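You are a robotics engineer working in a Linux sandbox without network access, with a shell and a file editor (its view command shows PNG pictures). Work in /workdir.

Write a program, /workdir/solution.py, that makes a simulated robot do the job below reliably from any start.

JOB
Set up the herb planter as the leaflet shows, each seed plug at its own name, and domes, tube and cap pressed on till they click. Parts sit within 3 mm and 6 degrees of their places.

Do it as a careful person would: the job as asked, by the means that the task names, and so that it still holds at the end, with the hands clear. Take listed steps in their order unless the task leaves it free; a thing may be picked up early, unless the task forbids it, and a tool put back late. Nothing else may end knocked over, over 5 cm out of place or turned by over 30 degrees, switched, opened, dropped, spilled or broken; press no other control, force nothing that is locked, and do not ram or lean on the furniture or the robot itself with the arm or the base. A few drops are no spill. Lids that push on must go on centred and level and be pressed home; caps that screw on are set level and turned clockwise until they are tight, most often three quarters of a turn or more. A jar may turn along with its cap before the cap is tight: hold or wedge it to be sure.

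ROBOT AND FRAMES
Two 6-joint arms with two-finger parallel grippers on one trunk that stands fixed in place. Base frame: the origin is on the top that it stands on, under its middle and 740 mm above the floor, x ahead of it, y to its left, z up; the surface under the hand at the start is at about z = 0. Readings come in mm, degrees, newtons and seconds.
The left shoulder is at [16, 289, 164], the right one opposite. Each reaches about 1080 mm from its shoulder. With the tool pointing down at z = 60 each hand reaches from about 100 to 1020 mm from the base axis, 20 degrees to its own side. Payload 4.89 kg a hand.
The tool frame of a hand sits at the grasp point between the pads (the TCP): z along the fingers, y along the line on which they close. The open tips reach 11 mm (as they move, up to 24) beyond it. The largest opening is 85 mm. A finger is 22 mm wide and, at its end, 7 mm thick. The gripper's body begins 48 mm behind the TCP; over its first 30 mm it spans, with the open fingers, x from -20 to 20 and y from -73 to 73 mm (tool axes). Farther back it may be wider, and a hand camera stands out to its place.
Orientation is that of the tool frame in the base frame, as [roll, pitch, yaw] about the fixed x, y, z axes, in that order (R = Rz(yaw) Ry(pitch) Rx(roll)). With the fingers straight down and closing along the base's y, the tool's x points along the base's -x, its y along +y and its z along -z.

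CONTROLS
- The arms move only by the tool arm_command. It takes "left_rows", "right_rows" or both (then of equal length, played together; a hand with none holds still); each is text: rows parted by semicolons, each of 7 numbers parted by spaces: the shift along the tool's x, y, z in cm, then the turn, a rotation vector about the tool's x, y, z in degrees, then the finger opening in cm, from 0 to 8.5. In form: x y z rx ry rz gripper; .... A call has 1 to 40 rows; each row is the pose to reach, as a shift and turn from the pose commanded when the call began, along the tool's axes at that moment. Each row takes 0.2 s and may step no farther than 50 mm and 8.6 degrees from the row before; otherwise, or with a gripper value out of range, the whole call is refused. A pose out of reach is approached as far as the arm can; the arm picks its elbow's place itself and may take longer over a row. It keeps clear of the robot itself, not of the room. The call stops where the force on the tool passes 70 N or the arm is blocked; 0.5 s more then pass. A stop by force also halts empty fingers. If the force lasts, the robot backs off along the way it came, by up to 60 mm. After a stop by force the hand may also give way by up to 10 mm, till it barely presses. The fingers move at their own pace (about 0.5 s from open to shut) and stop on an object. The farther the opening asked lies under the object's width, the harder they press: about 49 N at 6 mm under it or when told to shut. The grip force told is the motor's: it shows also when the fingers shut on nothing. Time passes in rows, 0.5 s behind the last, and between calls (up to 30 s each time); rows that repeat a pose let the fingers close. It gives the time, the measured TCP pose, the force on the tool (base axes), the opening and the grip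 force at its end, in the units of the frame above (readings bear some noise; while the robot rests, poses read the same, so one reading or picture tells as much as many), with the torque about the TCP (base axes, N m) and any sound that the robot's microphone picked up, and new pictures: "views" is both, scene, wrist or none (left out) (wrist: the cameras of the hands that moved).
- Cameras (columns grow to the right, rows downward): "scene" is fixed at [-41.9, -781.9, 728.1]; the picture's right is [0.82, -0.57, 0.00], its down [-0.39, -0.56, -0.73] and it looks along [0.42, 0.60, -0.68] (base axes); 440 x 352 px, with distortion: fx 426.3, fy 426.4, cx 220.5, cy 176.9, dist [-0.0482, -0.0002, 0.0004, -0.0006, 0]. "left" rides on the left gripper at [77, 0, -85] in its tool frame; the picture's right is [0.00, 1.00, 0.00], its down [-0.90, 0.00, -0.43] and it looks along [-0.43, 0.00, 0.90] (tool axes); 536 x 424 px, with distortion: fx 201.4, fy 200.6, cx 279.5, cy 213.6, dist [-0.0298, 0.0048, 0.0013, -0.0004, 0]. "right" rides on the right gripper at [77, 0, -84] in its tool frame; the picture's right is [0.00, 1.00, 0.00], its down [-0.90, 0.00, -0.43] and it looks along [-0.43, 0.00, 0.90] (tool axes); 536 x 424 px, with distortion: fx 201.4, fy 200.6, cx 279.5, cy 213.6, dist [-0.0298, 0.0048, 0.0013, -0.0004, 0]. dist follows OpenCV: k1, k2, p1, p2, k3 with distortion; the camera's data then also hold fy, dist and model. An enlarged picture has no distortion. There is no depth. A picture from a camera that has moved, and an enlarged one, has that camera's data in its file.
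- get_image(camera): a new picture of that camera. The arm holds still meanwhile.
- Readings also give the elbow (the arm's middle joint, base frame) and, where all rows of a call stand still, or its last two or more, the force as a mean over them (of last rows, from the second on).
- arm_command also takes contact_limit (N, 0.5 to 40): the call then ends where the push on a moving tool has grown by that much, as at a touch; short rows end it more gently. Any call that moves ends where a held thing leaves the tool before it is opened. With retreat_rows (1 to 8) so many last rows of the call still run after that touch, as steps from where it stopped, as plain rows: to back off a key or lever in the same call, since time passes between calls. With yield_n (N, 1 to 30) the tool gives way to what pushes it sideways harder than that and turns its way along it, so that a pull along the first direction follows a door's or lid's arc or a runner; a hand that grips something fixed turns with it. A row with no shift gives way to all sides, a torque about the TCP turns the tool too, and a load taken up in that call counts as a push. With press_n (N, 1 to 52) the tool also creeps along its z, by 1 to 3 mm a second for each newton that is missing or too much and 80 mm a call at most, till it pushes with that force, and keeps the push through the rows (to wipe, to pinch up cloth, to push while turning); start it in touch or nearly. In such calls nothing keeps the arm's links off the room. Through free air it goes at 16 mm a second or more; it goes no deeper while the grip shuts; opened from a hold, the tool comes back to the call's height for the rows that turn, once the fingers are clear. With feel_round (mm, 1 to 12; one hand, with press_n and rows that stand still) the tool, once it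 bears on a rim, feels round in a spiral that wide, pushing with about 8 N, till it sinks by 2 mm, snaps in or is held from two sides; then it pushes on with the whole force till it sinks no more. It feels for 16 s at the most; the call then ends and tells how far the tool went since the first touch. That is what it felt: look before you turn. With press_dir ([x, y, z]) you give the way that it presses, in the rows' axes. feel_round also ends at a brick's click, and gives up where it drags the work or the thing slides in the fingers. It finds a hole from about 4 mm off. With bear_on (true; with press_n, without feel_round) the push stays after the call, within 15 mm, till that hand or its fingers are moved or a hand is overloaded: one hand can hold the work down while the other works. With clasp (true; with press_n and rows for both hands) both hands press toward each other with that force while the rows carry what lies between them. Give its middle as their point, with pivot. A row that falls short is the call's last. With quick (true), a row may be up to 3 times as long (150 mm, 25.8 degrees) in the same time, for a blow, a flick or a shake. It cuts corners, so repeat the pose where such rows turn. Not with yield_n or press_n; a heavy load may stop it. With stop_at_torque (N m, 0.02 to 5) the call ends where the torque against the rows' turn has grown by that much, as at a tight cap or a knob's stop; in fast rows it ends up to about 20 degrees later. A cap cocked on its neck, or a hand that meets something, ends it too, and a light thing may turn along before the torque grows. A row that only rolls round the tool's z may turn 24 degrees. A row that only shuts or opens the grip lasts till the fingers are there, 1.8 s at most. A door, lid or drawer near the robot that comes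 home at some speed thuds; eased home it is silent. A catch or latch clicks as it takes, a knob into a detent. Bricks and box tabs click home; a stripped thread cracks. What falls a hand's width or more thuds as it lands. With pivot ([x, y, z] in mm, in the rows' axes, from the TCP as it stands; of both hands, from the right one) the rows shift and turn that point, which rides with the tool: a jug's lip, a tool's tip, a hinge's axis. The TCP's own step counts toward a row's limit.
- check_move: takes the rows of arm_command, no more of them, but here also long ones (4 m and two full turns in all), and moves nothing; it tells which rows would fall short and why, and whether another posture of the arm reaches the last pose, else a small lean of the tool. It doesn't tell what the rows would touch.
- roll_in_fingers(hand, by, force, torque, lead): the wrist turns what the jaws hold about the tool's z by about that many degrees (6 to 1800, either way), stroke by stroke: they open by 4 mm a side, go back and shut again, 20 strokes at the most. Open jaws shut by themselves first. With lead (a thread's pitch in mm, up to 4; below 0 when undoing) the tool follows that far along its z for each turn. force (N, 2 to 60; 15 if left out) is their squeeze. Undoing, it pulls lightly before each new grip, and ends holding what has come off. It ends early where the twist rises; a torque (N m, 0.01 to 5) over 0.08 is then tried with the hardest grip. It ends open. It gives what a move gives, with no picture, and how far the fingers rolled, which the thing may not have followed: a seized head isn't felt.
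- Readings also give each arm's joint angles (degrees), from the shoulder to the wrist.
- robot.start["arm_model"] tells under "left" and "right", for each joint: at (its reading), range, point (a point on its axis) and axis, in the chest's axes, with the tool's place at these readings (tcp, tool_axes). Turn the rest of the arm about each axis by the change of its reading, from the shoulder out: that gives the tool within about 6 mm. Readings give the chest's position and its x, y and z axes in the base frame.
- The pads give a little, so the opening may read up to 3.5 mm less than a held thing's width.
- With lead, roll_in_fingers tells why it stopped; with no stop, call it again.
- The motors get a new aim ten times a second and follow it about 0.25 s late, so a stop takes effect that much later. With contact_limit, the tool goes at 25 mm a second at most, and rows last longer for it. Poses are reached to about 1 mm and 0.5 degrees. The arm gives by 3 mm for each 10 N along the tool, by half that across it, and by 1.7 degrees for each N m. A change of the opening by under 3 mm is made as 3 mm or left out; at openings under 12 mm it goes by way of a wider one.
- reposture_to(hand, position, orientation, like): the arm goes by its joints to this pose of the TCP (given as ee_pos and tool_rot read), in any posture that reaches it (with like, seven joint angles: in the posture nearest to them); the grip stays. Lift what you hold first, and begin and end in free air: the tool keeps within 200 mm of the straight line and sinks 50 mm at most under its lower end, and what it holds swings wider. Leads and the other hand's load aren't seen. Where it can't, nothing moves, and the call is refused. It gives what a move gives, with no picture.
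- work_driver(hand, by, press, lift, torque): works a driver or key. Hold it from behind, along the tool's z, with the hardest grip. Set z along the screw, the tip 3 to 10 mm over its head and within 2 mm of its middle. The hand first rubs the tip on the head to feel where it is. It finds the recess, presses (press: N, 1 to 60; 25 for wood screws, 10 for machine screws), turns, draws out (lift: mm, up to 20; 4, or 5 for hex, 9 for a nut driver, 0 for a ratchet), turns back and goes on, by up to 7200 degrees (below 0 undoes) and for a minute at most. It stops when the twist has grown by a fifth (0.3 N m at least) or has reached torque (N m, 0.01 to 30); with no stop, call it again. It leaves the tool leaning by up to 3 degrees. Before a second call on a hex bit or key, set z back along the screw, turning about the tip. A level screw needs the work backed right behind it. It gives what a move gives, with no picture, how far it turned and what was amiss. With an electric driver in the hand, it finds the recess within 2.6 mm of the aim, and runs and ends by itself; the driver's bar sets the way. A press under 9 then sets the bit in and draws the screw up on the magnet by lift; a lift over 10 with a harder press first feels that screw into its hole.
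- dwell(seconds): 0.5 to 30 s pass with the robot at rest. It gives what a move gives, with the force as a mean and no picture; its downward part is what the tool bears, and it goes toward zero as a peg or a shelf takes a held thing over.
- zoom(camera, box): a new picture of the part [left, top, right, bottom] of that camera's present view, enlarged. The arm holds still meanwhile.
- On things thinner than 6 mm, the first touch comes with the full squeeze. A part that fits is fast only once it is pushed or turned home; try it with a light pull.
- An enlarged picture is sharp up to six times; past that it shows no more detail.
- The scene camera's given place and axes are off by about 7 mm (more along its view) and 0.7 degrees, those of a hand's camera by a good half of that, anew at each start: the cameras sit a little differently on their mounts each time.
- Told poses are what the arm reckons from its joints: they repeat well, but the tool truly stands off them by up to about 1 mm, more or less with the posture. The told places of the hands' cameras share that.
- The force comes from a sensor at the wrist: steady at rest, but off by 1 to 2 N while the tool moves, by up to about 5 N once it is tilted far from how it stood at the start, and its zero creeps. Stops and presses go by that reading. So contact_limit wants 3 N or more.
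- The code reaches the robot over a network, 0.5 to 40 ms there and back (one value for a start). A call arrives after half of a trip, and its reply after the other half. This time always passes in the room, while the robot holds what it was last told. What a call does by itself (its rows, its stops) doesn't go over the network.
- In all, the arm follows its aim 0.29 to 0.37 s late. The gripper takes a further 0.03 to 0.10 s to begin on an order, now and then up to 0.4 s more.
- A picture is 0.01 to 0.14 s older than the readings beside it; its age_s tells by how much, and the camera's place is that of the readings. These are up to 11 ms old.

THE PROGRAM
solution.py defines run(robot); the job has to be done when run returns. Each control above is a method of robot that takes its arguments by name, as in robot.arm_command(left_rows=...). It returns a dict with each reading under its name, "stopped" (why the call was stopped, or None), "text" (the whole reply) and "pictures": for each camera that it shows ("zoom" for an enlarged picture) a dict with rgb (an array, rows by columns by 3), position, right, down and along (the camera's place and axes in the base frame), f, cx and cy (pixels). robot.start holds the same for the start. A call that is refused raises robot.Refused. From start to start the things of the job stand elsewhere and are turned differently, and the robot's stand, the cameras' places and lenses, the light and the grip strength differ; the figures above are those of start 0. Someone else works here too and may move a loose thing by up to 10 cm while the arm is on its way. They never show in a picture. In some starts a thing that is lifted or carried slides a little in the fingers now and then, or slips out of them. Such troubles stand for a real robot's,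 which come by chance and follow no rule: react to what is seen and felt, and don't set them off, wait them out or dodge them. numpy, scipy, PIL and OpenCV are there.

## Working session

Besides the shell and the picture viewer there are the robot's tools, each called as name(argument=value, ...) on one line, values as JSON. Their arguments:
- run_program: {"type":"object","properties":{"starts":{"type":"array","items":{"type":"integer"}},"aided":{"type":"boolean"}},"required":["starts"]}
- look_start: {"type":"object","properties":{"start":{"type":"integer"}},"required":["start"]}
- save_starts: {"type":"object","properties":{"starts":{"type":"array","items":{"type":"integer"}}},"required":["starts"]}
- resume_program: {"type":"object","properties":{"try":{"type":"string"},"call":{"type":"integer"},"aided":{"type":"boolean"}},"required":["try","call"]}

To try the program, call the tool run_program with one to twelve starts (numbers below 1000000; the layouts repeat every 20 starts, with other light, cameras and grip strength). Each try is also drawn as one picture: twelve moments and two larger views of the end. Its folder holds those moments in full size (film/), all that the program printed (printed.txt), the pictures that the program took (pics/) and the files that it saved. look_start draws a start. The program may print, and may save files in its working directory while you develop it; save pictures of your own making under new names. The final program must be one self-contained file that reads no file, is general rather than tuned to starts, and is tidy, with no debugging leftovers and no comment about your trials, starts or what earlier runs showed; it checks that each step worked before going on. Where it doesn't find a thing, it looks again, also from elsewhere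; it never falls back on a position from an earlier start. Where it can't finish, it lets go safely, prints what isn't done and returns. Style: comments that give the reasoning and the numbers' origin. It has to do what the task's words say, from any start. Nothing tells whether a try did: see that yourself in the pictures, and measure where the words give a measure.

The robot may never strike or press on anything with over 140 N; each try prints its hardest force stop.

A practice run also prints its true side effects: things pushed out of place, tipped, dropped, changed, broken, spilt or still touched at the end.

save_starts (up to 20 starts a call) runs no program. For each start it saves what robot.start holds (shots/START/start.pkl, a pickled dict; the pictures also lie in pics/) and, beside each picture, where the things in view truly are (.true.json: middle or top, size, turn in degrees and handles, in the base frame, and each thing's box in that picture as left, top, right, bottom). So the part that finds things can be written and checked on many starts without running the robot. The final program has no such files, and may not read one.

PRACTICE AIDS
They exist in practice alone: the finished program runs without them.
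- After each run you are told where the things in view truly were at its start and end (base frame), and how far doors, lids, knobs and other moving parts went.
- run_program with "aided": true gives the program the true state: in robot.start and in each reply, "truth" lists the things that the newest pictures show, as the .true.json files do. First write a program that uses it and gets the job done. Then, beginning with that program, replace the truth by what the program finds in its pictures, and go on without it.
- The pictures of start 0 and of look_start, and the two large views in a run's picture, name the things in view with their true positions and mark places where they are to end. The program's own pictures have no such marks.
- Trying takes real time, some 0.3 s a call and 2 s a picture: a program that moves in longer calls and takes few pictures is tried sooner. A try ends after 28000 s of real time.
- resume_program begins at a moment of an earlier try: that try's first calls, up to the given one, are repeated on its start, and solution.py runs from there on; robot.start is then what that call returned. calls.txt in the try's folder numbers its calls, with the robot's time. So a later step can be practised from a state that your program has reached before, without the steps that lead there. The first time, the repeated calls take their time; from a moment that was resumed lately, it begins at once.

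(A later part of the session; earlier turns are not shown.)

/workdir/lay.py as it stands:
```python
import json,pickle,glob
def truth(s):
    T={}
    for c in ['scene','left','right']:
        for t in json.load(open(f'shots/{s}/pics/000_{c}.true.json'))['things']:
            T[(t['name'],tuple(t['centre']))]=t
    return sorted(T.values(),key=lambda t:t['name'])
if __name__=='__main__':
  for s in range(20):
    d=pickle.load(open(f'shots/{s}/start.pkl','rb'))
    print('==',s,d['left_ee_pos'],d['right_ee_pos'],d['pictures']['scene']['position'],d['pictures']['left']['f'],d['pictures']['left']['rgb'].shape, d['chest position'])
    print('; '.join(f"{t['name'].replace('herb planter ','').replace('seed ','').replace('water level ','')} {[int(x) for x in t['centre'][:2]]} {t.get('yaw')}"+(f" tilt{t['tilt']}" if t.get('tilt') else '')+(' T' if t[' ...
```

View /workdir/pics/m0.png

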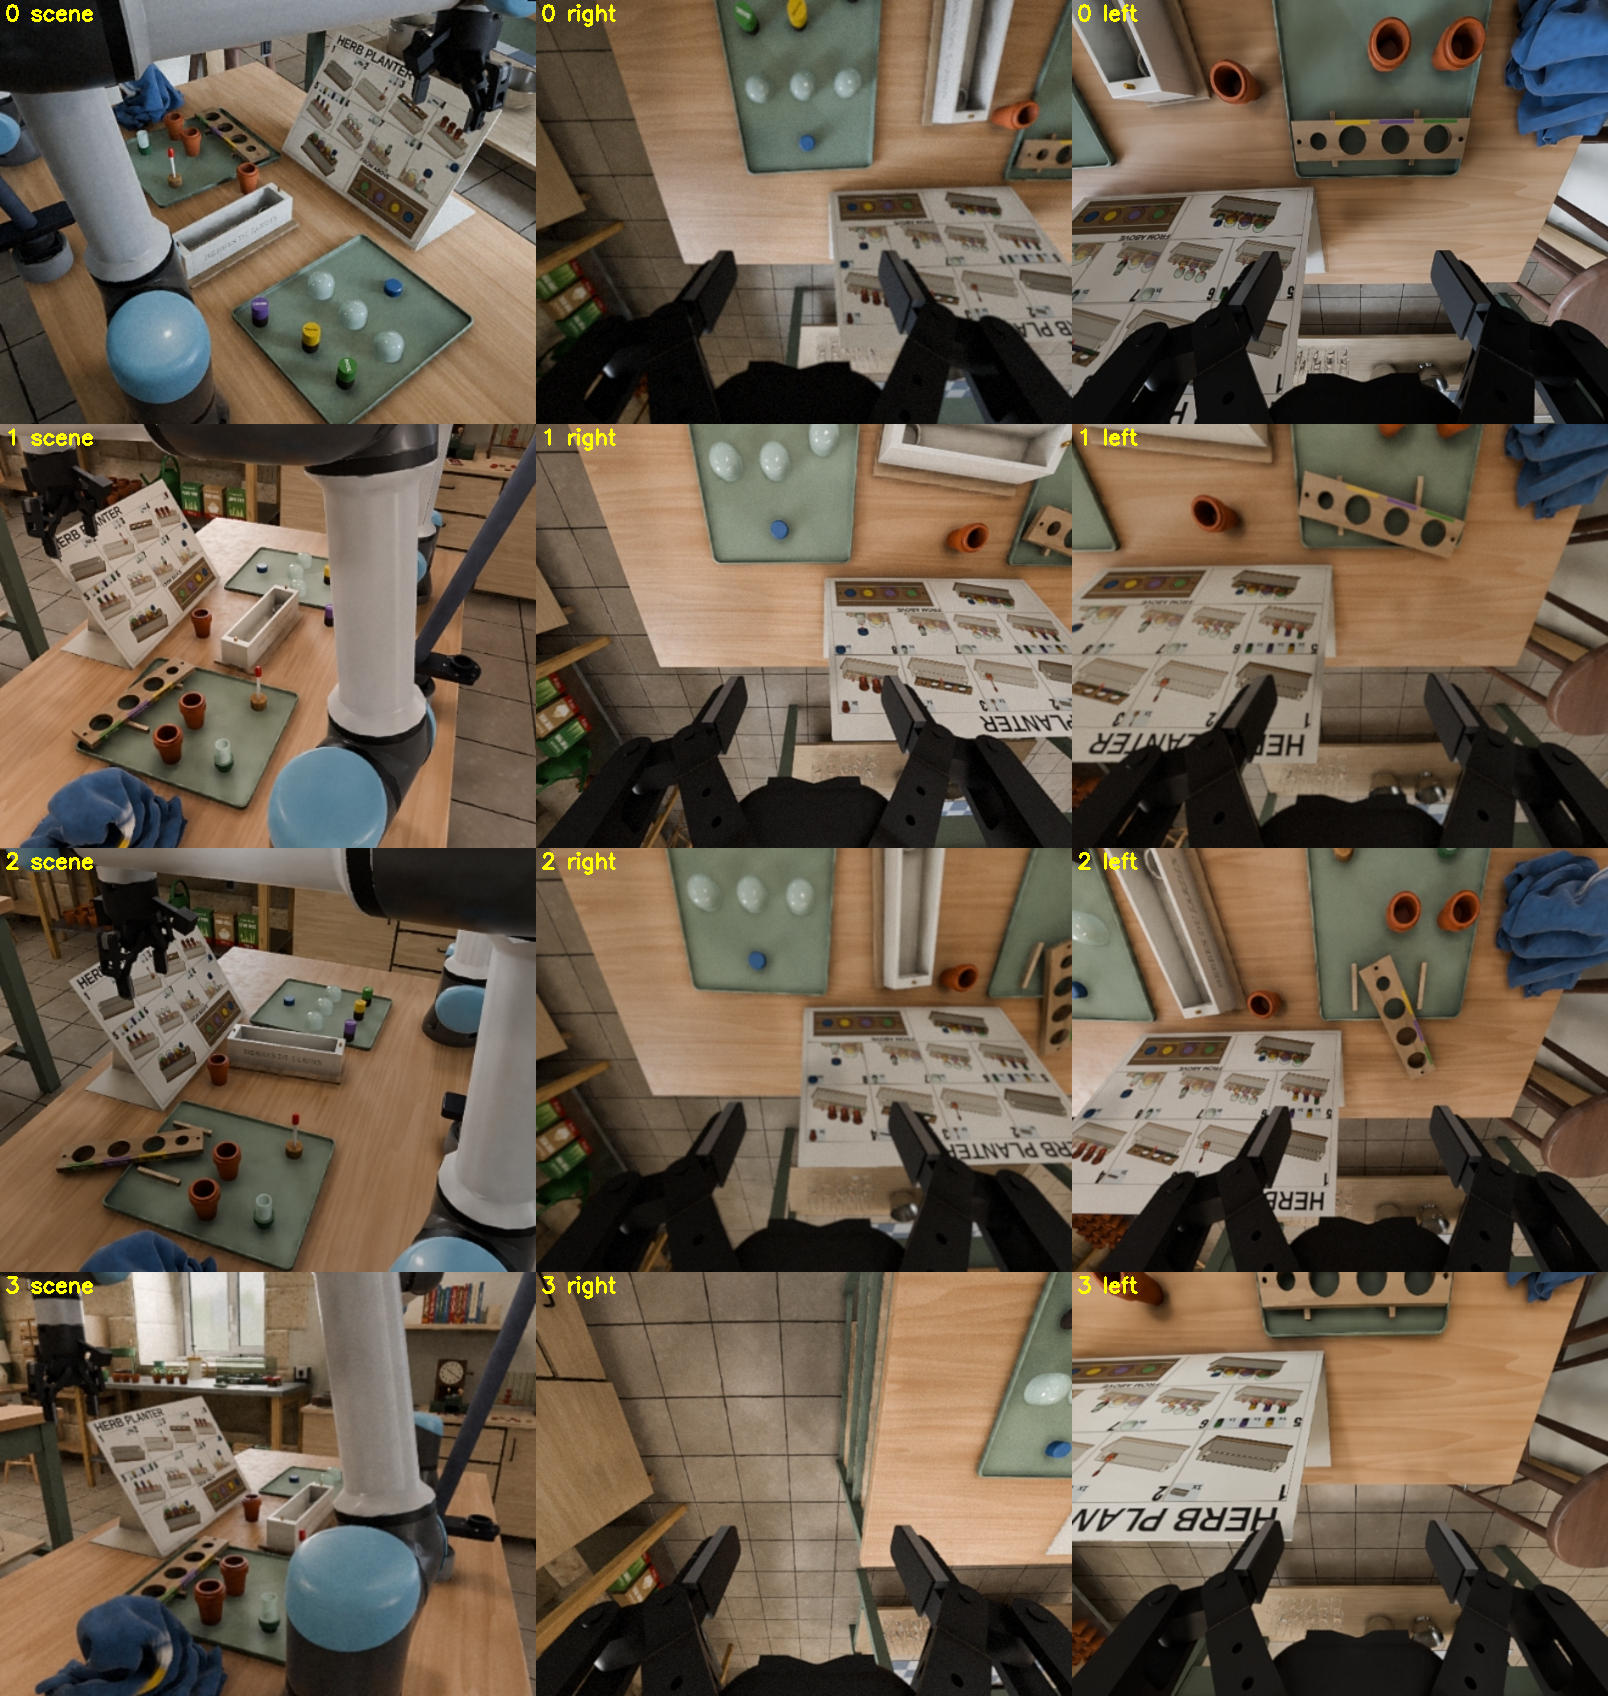

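```bash
cd /workdir; sed -i "s/            T\[(t/            if 'size' in t: T[(t/" lay.py; python3 lay.py | tail -16 | sed 's/\.0\b//g'
mkdir -p dev; cat > dev/base.py <<'E'
import numpy as np, cv2, pickle
from scipy.spatial.transform import Rotation as Rot
def Rdown(yaw, pitch=0):
    # yaw 0: tool x along -x
    return Rot.from_euler('z',yaw,degrees=True).as_matrix()@Rot.from_euler('y',pitch,degrees=True).as_matrix()@np.diag([-1.,1,-1])
class Arm:
    def __init__(s,robot,name):
        s.r=robot; s.n=name; s.last=robot.start
        s.p=np.array(robot.start[name+'_ee_pos'],float)
        s.R=Rot.from_euler('xyz',robot.start[name+'_tool_rot'],degrees=True).as_matrix()
        s.g=min(85,robot.start[name+'_width'])
    def meas(s):
        return np.array(s.last[s.n+'_ee_pos'],float),Rot.from_euler('xyz',s.last[s.n+'_tool_rot'],degrees=True).as_matrix()
    def go(s,p=None,R=None,g=None,step=45,hold=0,**kw):
        p=s.p if p is None else np.array(p,float); R=s.R if R is None else R
        if g is not None: s.g=g
        d=s.R.T@(p-s.p); rv=Rot.from_matrix(s.R.T@R).as_rotvec(degrees=True)
        n=int(max(1,np.ceil(np.linalg.norm(d)/step),np.ceil(np.linalg.norm(rv)/8.2)))
        n=min(n,40-hold)
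        rows=[' '.join('%.3f'%v for v in [*(d*min(1,k/n)/10),*(rv*min(1,k/n)),s.g/10]) for k in range(1,n+1+hold)]
        s.last=s.r.arm_command(**{s.n+'_rows':';'.join(rows)},**kw)
        s.p,s.R=p,R
        if s.last['stopped']:
            print('STOP',s.last['stopped']); s.p,s.R=s.meas()
        return s.last
E
cat > dev/ex1.py <<'E'
def run(robot):
    L=Arm(robot,'left'); Rr=Arm(robot,'right')
    Rr.go([400,-600,400])
    L.go([400,116,330])
    r=L.go([430,-157,280],Rdown(0,-28),views='wrist')
    print(r['text'])
    print(r.keys())
    z=robot.zoom(camera='left',box=[110,40,450,309])
    print(z['text']); print({k:(v if k!='rgb' else v.shape) for k,v in z['pictures']['zoom'].items()})
    for b in [[120,90,280,216],[280,90,440,216],[120,180,280,306],[280,180,440,306]]:
        robot.zoom(camera='left',box=b)
    for p in [[320,-151,250],[400,150,250]]:
        r=L.go(p,Rdown(0,25.5),views='wrist')
        print(r['text'])
        robot.zoom(camera='left',box=[150,40,410,245])
    r=Rr.go([400,-420,250],Rdown(0,25.5),views='wrist')
    robot.zoom(camera='right',box=[150,40,410,245])
E
cat dev/base.py dev/ex1.py > solution.py
```

```text
== 12 [516.3, 220.7, 260.3] [498.5, -257.1, 332.3] [ -94.5 -771.3  632.3] 201.4 (424, 536, 3) [0.1, -0.1, 163.9]
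basil plug [293, -460] -123; chives plug [286, -280] -118; cork float [311, 124] -88; filler cap [493, -392] -93; first tray [404, 206] -88 T; herb trough [391, -68] 35 T; oak pot deck [504, 209] -88; cup [396, 291] -88; cup [399, 209] -88; cup [414, 129] -111; dome [398, -306] -93; dome [393, -386] -93; dome [388, -466] -93; thyme plug [298, -380] -43; tube [307, 274] -88
== 13 [626.6, 225.1, 273] [532.8, -175.9, 272.1] [  -4.   -48.2 1006.4] 201.4 (424, 536, 3) [-0.1, -0.2, 164.2]
basil plug [308, -421] -119; chives plug [306, -225] 43; cork float [305, 175] -90; filler cap [502, -338] -89; leaflet [693, -65] -91 T; herb trough [357, -58] -17 T; oak pot deck [520, 185] 100; second tray [402, -340] -89 T; cup [395, 340] -90; cup [395, 258] -90; cup [367, 158] -148; dome [401, -260] -89; dome [402, -340] -89; dome [403, -420] -89; thyme plug [307, -341] -39; tube [305, 325] -90
== 14 [488.5, 414.5, 333.6] [560.1, -34.1, 347] [  52.5 -760.   692.3] 201.4 (424, 536, 3) [0.1, 0.1, 164]
basil plug [202, -390] -118; chives plug [143, -107] -130 T; cork float [205, 238] -90; filler cap [394, -302] -88; leaflet [589, 13] -89 T; herb trough [324, -25] -173 T; oak pot deck [458, 343] 147 tilt4; cup [294, 404] -90; cup [294, 322] -90; cup [370, 117] 110 T; dome [302, -199] -71; dome [294, -306] -88; dome [297, -386] -88; thyme plug [199, -310] -38; tube [204, 388] -90
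== 15 [525.4, 198.7, 270.6] [486.7, -279, 352.4] [   5.1  -13.  1062.2] 201.4 (424, 536, 3) [-0.1, 0.1, 164]
basil plug [306, -482] -118; chives plug [260, -306] 76; cork float [289, 135] -91; filler cap [498, -394] -88; first tray [385, 213] -91 T; herb trough [355, -103] -169 T; oak pot deck [485, 212] -91; cup [381, 298] -91; cup [380, 216] -91; cup [480, 20] 100 T; dome [408, -309] -68; dome [398, -398] -88; dome [401, -478] -88; thyme plug [303, -403] -38; tube [291, 285] -91
== 16 [621.6, 297.3, 353] [443.3, -643.4, 385.5] [ -46.2 -323.8 1501.4] 201.4 (424, 536, 3) [-0, -0.1, 164.1]
basil plug [296, -490] -118; chives plug [256, -197] -41 T; cork float [305, 125] -90; filler cap [488, -403] -88; first tray [400, 205] -90 T; herb trough [373, -81] -89 T; oak pot deck [500, 205] -90; cup [395, 290] -90; cup [395, 208] -90; cup [427, 117] -95; dome [403, -305] 131; dome [389, -406] -88; dome [391, -486] -88; thyme plug [294, -410] -38; tube [305, 275] -90
== 17 [541.4, 147, 324] [541.6, -329.6, 270] [ 69.7 352.5 916. ] 201.4 (424, 536, 3) [-0, 0.1, 164.1]
basil plug [250, -519] -116; chives plug [216, -213] 78 T; cork float [250, 80] -91; filler cap [440, -427] -86; leaflet [631, -157] -90 T; herb trough [362, -116] 6 T; oak pot deck [513, 186] 141 tilt6 T; second tray [340, -433] -86 T; cup [342, 243] -91; cup [341, 161] -91; cup [459, 43] 146; dome [331, -332] -77; dome [340, -433] -86; dome [345, -513] -86; thyme plug [245, -439] -36; tube [252, 230] -91
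== 18 [559, 43.5, 277.1] [520.4, -383.7, 274.5] [  64.4 -611.2  921.3] 201.4 (424, 536, 3) [0, 0, 164]
basil plug [261, -524] -121; chives plug [258, -262] 49 T; cork float [262, 73] -87; filler cap [457, -446] -91; leaflet [641, -122] -91 T; herb trough [321, -137] 1 T; oak pot deck [510, 212] -169 tilt7 T; second tray [357, -445] -91 T; cup [342, 243] -87; cup [347, 161] -87; cup [342, 53] -21; dome [330, -349] -175; dome [357, -445] -91; dome [356, -525] -91; thyme plug [262, -444] -41; tube [253, 223] -87
== 19 [548.8, 117.7, 316.1] [603.6, -282.2, 302.5] [-401.2 -767.  1510.9] 201.4 (424, 536, 3) [-0.1, 0.1, 163.9]
basil plug [286, -468] -125; chives plug [259, -284] -165; cork float [305, 125] -90; filler cap [488, -407] -95; first tray [400, 205] -90 T; leaflet [685, -172] -91 T; herb trough [378, -88] -95 T; oak pot deck [523, 138] 84; cup [395, 290] -90; cup [395, 208] -90; cup [492, -115] 136 T; dome [406, -304] -83; dome [388, -397] -95; dome [381, -477] -95; thyme plug [294, -388] -45; tube [305, 275] -90
```

run_program(starts=[0], aided=true)

```text
start 0: the program ran to its end; ended at 12 s after 14 calls; force stops 0; side effects: none; picture: runs/003_start0/film.png
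truly, at the start (base frame, mm): herb trough middle [320.0, -151.0, 40.0], turned 6.0 degrees; cork float middle [309.0, 72.0, 53.0], turned -89.0 degrees; oak pot deck middle [503.0, 155.0, 22.0], turned -89.0 degrees; seed cup middle [397.0, 238.0, 35.0], turned -89.0 degrees; basil seed plug middle [297.0, -508.0, 29.0], turned -117.0 degrees; seed cup middle [398.0, 156.0, 35.0], turned -89.0 degrees; chives seed plug middle [255.0, -341.0, 29.0], turned -33.0 degrees; seed cup middle [433.0, -32.0, 31.0], turned -25.0 degrees; thyme seed plug middle [293.0, -428.0, 29.0], turned -37.0 degrees; seed dome middle [384.0, -343.0, 22.0], turned -87.0 degrees; seed dome middle [388.0, -423.0, 22.0], turned -87.0 degrees; seed dome middle [392.0, -503.0, 22.0], turned -87.0 degrees; water level tube middle [307.0, 222.0, 32.0], turned -89.0 degrees; filler cap middle [488.0, -418.0, 13.0], turned -87.0 degrees; first herb planter tray middle [403.0, 153.0, 8.0], turned -89.0 degrees; herb planter leaflet middle [685.0, -157.0, 133.0], turned -88.0 degrees
truly, at the end (base frame, mm): herb trough middle [320.0, -151.0, 40.0], turned 6.0 degrees; cork float middle [309.0, 72.0, 53.0], turned -89.0 degrees; oak pot deck middle [503.0, 155.0, 22.0], turned -89.0 degrees; seed cup middle [397.0, 238.0, 35.0], turned -89.0 degrees; basil seed plug middle [297.0, -508.0, 29.0], turned -117.0 degrees; seed cup middle [398.0, 156.0, 35.0], turned -89.0 degrees; chives seed plug middle [255.0, -341.0, 29.0], turned -33.0 degrees; seed cup middle [433.0, -32.0, 31.0], turned -25.0 degrees; thyme seed plug middle [293.0, -428.0, 29.0], turned -37.0 degrees; seed dome middle [384.0, -343.0, 22.0], turned -87.0 degrees; seed dome middle [388.0, -423.0, 22.0], turned -87.0 degrees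; seed dome middle [392.0, -503.0, 22.0], turned -87.0 degrees; water level tube middle [307.0, 222.0, 32.0], turned -89.0 degrees; filler cap middle [488.0, -418.0, 13.0], turned -87.0 degrees; first herb planter tray middle [403.0, 153.0, 8.0], turned -89.0 degrees; second herb planter tray middle [388.0, -423.0, 6.0], turned -87.0 degrees
rque: [-0.14, 0.03, 0.0]
right_width: 85.3
right_grip_force: 0.1
right_joint angles: [-48.3, -17.2, 0.0, 96.7, 79.6, 90.1, -48.4]
right_elbow: [-18.0, -321.1, 570.0]
left joints allow a turn about the tool's z of: [220.0, -120.0]
chest position: [0.1, 0.1, 163.9]
chest axes: [[1.0, -0.0001, 0.0], [0.0001, 1.0, 0.0], [0.0, 0.0, 1.0]]
dict_keys(['stopped', 'text', 't', 'left_ee_pos', 'left_tool_rot', 'left_ft_force', 'left_torque', 'left_width', 'left_grip_force', 'left_joint angles', 'left_elbow', 'right_ee_pos', 'right_tool_rot', 'right_ft_force', 'right_torque', 'right_width', 'right_grip_force', 'right_joint angles', 'right_elbow', "left joints allow a turn about the tool's z of", 'chest position', 'chest axes', 'truth', 'pictures'])
1.51 times; it has an f, cx and cy of its own
{'position': array([ 322.1, -157.4,  317.5]), 'right': array([-0.0023,  1.    ,  0.0054]), 'down': array([ 0.5942, -0.0029,  0.8043]), 'along': array([ 0.8043,  0.005 , -0.5942]), 'f': 303.4, 'cx': 266.6, 'cy': 273.6, 'age_s': 0.022, 'rgb': (421, 536, 3)}
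t: 7.7
left_ee_pos: [319.7, -150.9, 250.1]
left_tool_rot: [-179.9, -25.3, 179.9]
left_ft_force: [-0.3, -0.5, -0.4]
left_torque: [0.07, 0.02, -0.03]
left_width: 85.3
left_grip_force: 0.1
left_joint angles: [46.1, 24.9, 0.0, 72.3, 79.1, 72.0, 43.1]
left_elbow: [178.9, 285.9, 549.1]
right_ee_pos: [399.1, -600.1, 399.5]
right_tool_rot: [-179.9, 0.0, -179.9]
right_ft_force: [0.0, 1.1, 0.2]
right_torque: [-0.15, 0.0, 0.0]
right_width: 85.3
right_grip_force: 0.0
right_joint angles: [-48.4, -17.2, 0.0, 96.7, 79.6, 90.0, -48.4]
right_elbow: [-18.0, -321.1, 570.0]
left joints allow a turn about the tool's z of: [210.0, -130.0]
chest position: [0.1, 0.1, 163.9]
chest axes: [[1.0, 0.0, 0.0], [0.0, 1.0, 0.0], [0.0, 0.0, 1.0]]
t: 9.8
left_ee_pos: [399.4, 150.7, 249.9]
left_tool_rot: [-179.7, -25.4, 179.9]
left_ft_force: [-0.5, -0.5, -0.3]
left_torque: [0.06, -0.04, -0.05]
left_width: 85.3
left_grip_force: 0.1
left_joint angles: [16.2, 3.4, 0.0, 98.1, 77.0, 82.9, 14.6]
left_elbow: [82.8, 406.2, 587.8]
right_ee_pos: [399.1, -600.0, 399.5]
right_tool_rot: [-179.9, 0.0, -179.9]
right_ft_force: [0.3, 1.1, 0.3]
right_torque: [-0.15, 0.05, 0.0]
right_width: 85.3
right_grip_force: 0.1
right_joint angles: [-48.4, -17.2, 0.0, 96.7, 79.6, 90.0, -48.4]
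right_elbow: [-18.0, -321.1, 570.0]
left joints allow a turn about the tool's z of: [190.0, -160.0]
chest position: [0.1, 0.1, 163.9]
chest axes: [[1.0, 0.0001, 0.0], [-0.0001, 1.0, 0.0], [0.0, 0.0, 1.0]]
```

```bash
cd /workdir; ls runs/003_start0 runs/003_start0/pics; cat runs/003_start0/calls.txt | cut -c1-200; cat > tile.py <<'E'
import sys,cv2,numpy as np
# tile.py out cols scale [rot] files
out,cols,sc=sys.argv[1],int(sys.argv[2]),float(sys.argv[3]); fs=sys.argv[4:]
rot=fs[0]=='rot'
if rot: fs=fs[1:]
ims=[]
for f in fs:
    im=cv2.imread(f)
    if rot: im=im[::-1,::-1].copy()
    im=cv2.resize(im,None,fx=sc,fy=sc,interpolation=cv2.INTER_CUBIC if sc>1 else cv2.INTER_AREA)
    cv2.putText(im,f.split('/')[-1][:-4],(3,14),0,0.5,(0,255,255),1); ims.append(im)
h=max(i.shape[0] for i in ims); w=max(i.shape[1] for i in ims)
M=np.zeros((h*((len(ims)+cols-1)//cols),w*cols,3),np.uint8)
for k,i in enumerate(ims): M[k//cols*h:k//cols*h+i.shape[0],k%cols*w:k%cols*w+i.shape[1]]=i
cv2.imwrite(out,M)
E
Z=$(ls runs/003_start0/pics/*zoom*.png); python3 tile.py pics/a.png 2 1.4 rot $(echo $Z | tr ' ' '\n' | sed -n '2,5p' | tac); python3 tile.py pics/b.png 2 1.4 rot $(echo $Z | tr ' ' '\n' | sed -n '1p;6,8p')
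```

```text
runs/003_start0:
calls.txt
film
film.png
pics
printed.txt
solution.py

runs/003_start0/pics:
000_left.json
000_left.png
000_right.json
000_right.png
000_scene.json
000_scene.png
003_left.json
003_left.png
005_zoom.json
005_zoom.png
006_zoom.json
006_zoom.png
007_zoom.json
007_zoom.png
008_zoom.json
008_zoom.png
009_zoom.json
009_zoom.png
010_left.json
010_left.png
011_zoom.json
011_zoom.png
012_left.json
012_left.png
013_zoom.json
013_zoom.png
014_right.json
014_right.png
016_zoom.json
016_zoom.png
1 1.9 s arm_command
2 3.4 s arm_command
3 5.4 s arm_command
4 5.4 s zoom
5 5.5 s zoom
6 5.5 s zoom
7 5.6 s zoom
8 5.6 s zoom
9 7.7 s arm_command
10 7.7 s zoom
11 9.8 s arm_command
12 9.8 s zoom
13 11.7 s arm_command
14 11.7 s zoom
```

View /workdir/pics/a.png

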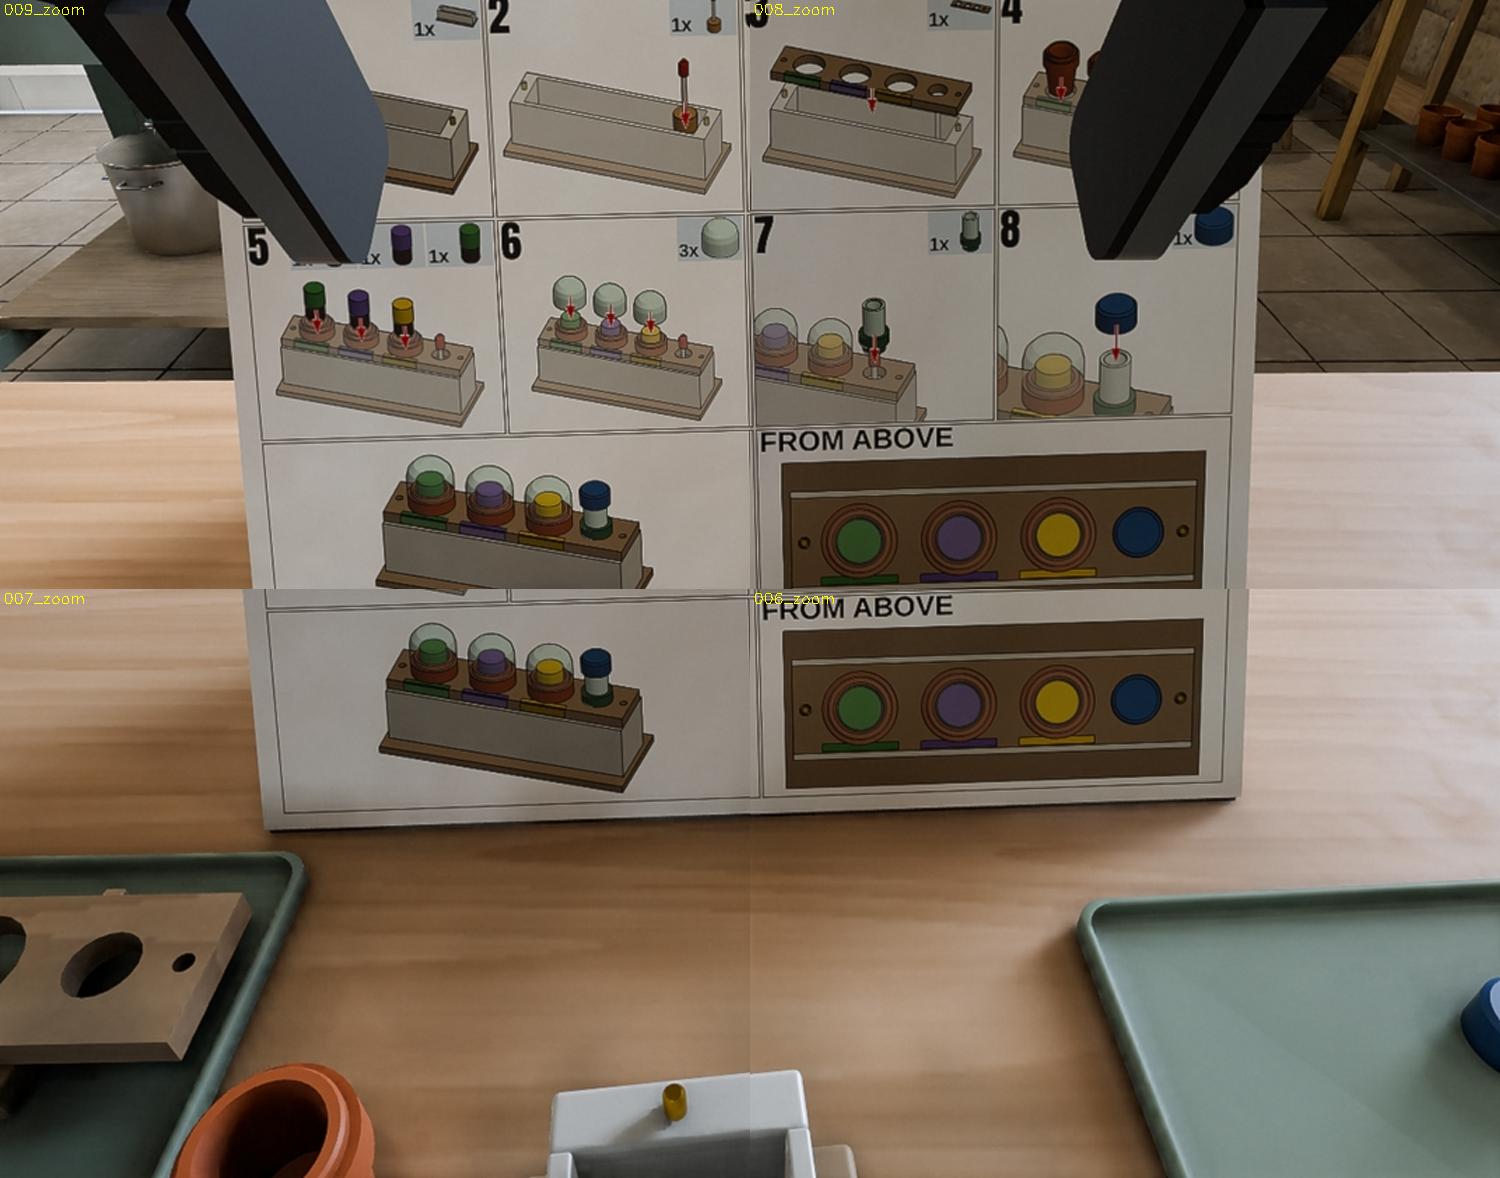

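View /workdir/pics/b.png

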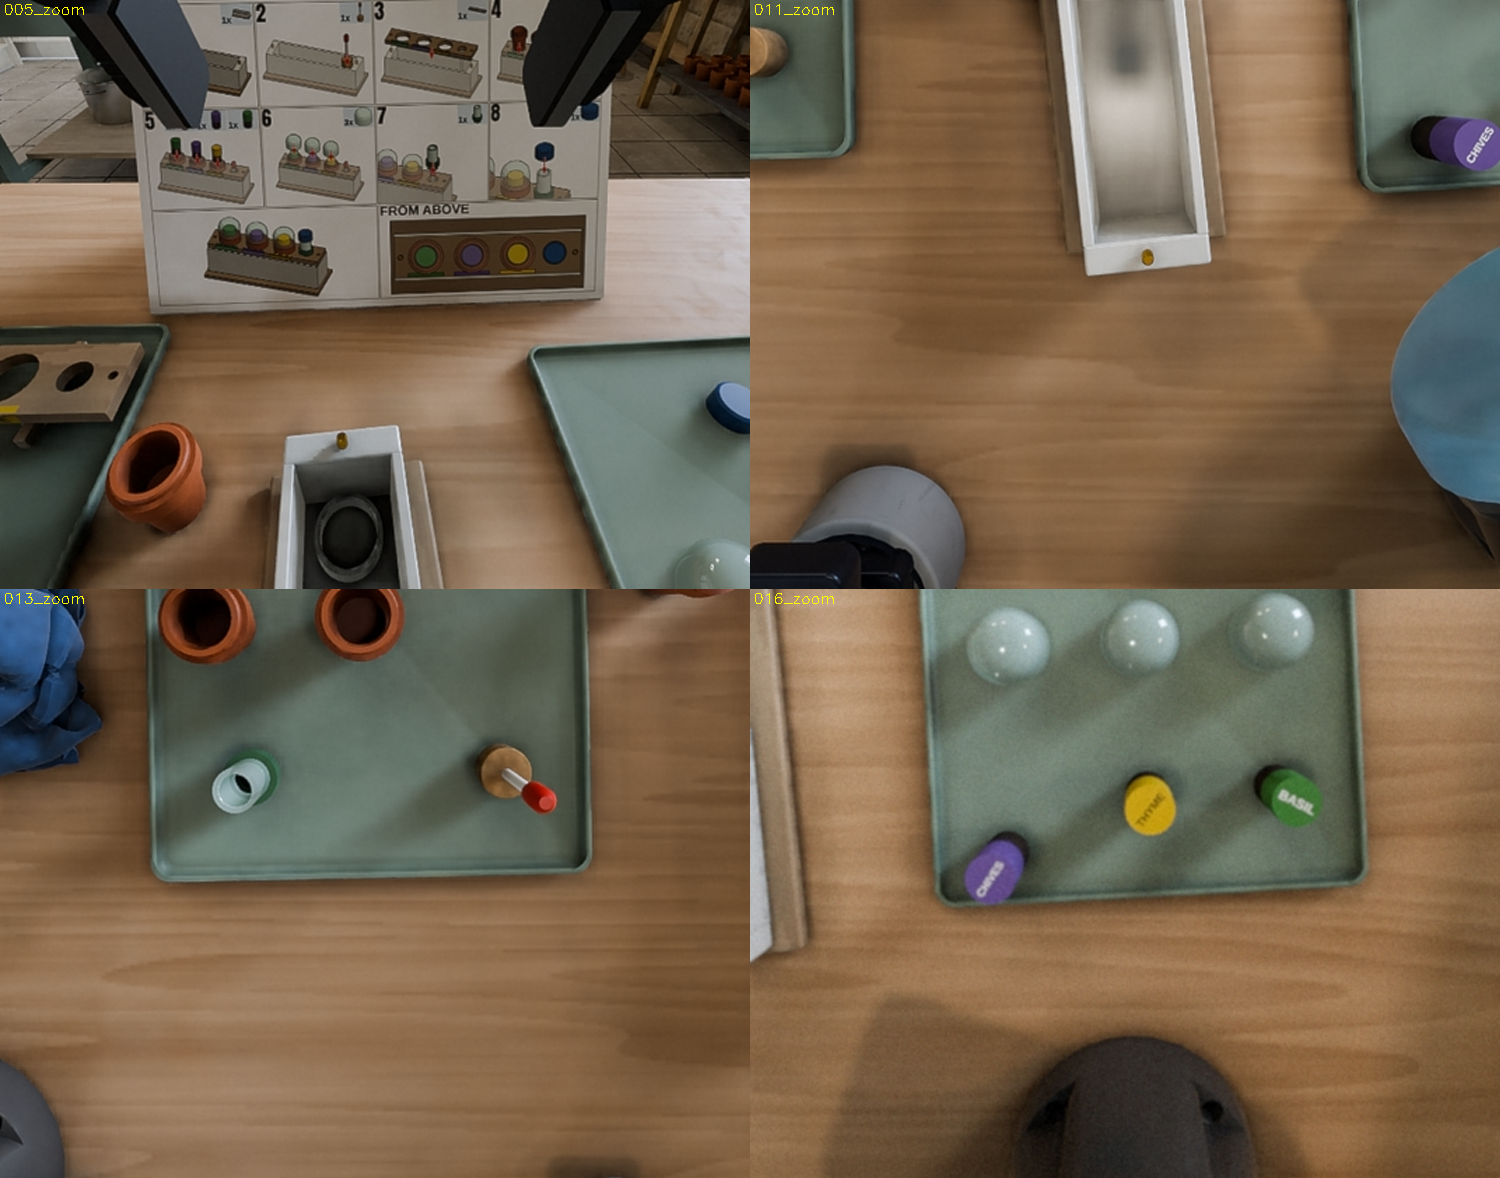

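```bash
cd /workdir; cat >> dev/base.py <<'E'
CAMP=np.array([77,0,-84.5]); a_=np.radians(25.5)
CAMR=np.array([[0,1,0],[-np.cos(a_),0,-np.sin(a_)],[-np.sin(a_),0,np.cos(a_)]]).T
def zoom_at(A,P,half):
    p,R=A.meas(); c=p+R@CAMP; q=(R@CAMR).T@(np.array(P,float)-c)
    x=q[:2]/q[2]; r2=x@x; x=x*(1-0.0298*r2+0.0048*r2*r2)
    u,v=279.5+201.4*x[0],213.6+200.6*x[1]
    w=max(44.7,half*201.4/q[2]); h=w*424/536
    u=np.clip(u,w,536-w); v=np.clip(v,h,424-h)
    return A.r.zoom(camera=A.n,box=[int(round(t)) for t in (u-w,v-h,u+w,v+h)])
def cam_to(A,c,R,**kw):
    return A.go(np.array(c,float)-R@CAMP,R,**kw)
E
cat > dev/ex2.py <<'E'
def run(robot):
    L=Arm(robot,'left'); Rr=Arm(robot,'right')
    Rr.go([400,-600,400])
    L.go([400,116,330])
    # trough from above
    cam_to(L,[320,-151,300],Rdown(-84,20)); zoom_at(L,[320,-151,70],145)
    cam_to(L,[405,-142,200],Rdown(-84,20)); zoom_at(L,[415,-141,60],45)
    cam_to(L,[225,-161,200],Rdown(-84,20)); zoom_at(L,[220,-161,60],45)
    # trough from the side
    L.go([330,-100,220])
    cam_to(L,[340,30,180],Rdown(-84,-30)); zoom_at(L,[400,-141,50],70);  zoom_at(L,[320,-151,40],150)
    # deck from above
    L.go([400,100,260],Rdown(-89,20))
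    cam_to(L,[503,155,230],Rdown(0,20)); zoom_at(L,[503,155,28],140); zoom_at(L,[503,95,28],72); zoom_at(L,[503,215,28],72)
    cam_to(L,[370,155,150],Rdown(0,-30)); zoom_at(L,[490,110,22],70); zoom_at(L,[490,215,22],70)
    # side views
    L.go([400,155,220])
    cam_to(L,[140,72,150],Rdown(0,-40)); zoom_at(L,[309,72,53],70)
    cam_to(L,[160,130,110],Rdown(30,-40)); zoom_at(L,[307,222,32],45); zoom_at(L,[398,156,35],50)
    L.go([300,200,260],Rdown(0,20))
    cam_to(L,[307,222,190],Rdown(0,20)); zoom_at(L,[307,222,50],30)
    cam_to(L,[398,156,190],Rdown(0,20)); zoom_at(L,[398,156,60],35)
    L.go([400,300,300],Rdown(0))
    Rr.go([450,-450,250],Rdown(90,-40))
    cam_to(Rr,[440,-680,100],Rdown(90,-45)); zoom_at(Rr,[392,-503,22],40); zoom_at(Rr,[297,-508,29],45); zoom_at(Rr,[488,-418,13],30)
    Rr.go([450,-450,200],Rdown(0,20))
    cam_to(Rr,[388,-423,170],Rdown(0,20)); zoom_at(Rr,[388,-423,20],35)
E
cat dev/base.py dev/ex2.py > solution.py
```

```text
(no output)
```

run_program(starts=[0], aided=true)

```text
start 0: the program ran to its end; ended at 42 s after 40 calls; force stops 0; side effects: none; picture: runs/004_start0/film.png
truly, at the start (base frame, mm): herb trough middle [320.0, -151.0, 40.0], turned 6.0 degrees; cork float middle [309.0, 72.0, 53.0], turned -89.0 degrees; oak pot deck middle [503.0, 155.0, 22.0], turned -89.0 degrees; seed cup middle [397.0, 238.0, 35.0], turned -89.0 degrees; basil seed plug middle [297.0, -508.0, 29.0], turned -117.0 degrees; seed cup middle [398.0, 156.0, 35.0], turned -89.0 degrees; chives seed plug middle [255.0, -341.0, 29.0], turned -33.0 degrees; seed cup middle [433.0, -32.0, 31.0], turned -25.0 degrees; thyme seed plug middle [293.0, -428.0, 29.0], turned -37.0 degrees; seed dome middle [384.0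, -343.0, 22.0], turned -87.0 degrees; seed dome middle [388.0, -423.0, 22.0], turned -87.0 degrees; seed dome middle [392.0, -503.0, 22.0], turned -87.0 degrees; water level tube middle [307.0, 222.0, 32.0], turned -89.0 degrees; filler cap middle [488.0, -418.0, 13.0], turned -87.0 degrees; first herb planter tray middle [403.0, 153.0, 8.0], turned -89.0 degrees; herb planter leaflet middle [685.0, -157.0, 133.0], turned -88.0 degrees
truly, at the end (base frame, mm): herb trough middle [264.0, -218.0, 40.0], turned 7.0 degrees; cork float middle [309.0, 72.0, 53.0], turned -89.0 degrees; oak pot deck middle [503.0, 155.0, 22.0], turned -89.0 degrees; seed cup middle [397.0, 238.0, 35.0], turned -89.0 degrees; basil seed plug middle [297.0, -508.0, 29.0], turned -117.0 degrees; seed cup middle [398.0, 156.0, 35.0], turned -89.0 degrees; chives seed plug middle [255.0, -341.0, 29.0], turned -33.0 degrees; seed cup middle [433.0, -32.0, 31.0], turned -25.0 degrees; thyme seed plug middle [293.0, -428.0, 29.0], turned -37.0 degrees; seed dome middle [384.0, -343.0, 22.0], turned -87.0 degrees; seed dome middle [388.0, -423.0, 22.0], turned -87.0 degrees; seed dome middle [392.0, -503.0, 22.0], turned -87.0 degrees; filler cap middle [488.0, -418.0, 13.0], turned -87.0 degrees; second herb planter tray middle [388.0, -423.0, 6.0], turned -87.0 degrees; blue t-shirt middle [399.0, 406.0, 39.0], its own corners (two of the hem, then the upper outer ends) [[403.0, 328.0, 7.0], [372.0, 411.0, 2.0], [498.0, 425.0, 1.0], [327.0, 349.0, 3.0]], the middle of its top edge [474.0, 466.0, 7.0], 15% lying open; first herb planter tray middle [403.0, 153.0, 8.0], turned -89.0 degrees
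```

```bash
cd /workdir; Z=$(ls runs/004_start0/pics/*zoom*.png); python3 tile.py pics/a.png 3 1.1 rot $(echo $Z | tr ' ' '\n' | sed -n '1,9p'); python3 tile.py pics/b.png 3 1.1 rot $(echo $Z | tr ' ' '\n' | sed -n '10,21p')
```

```text
(no output)
```

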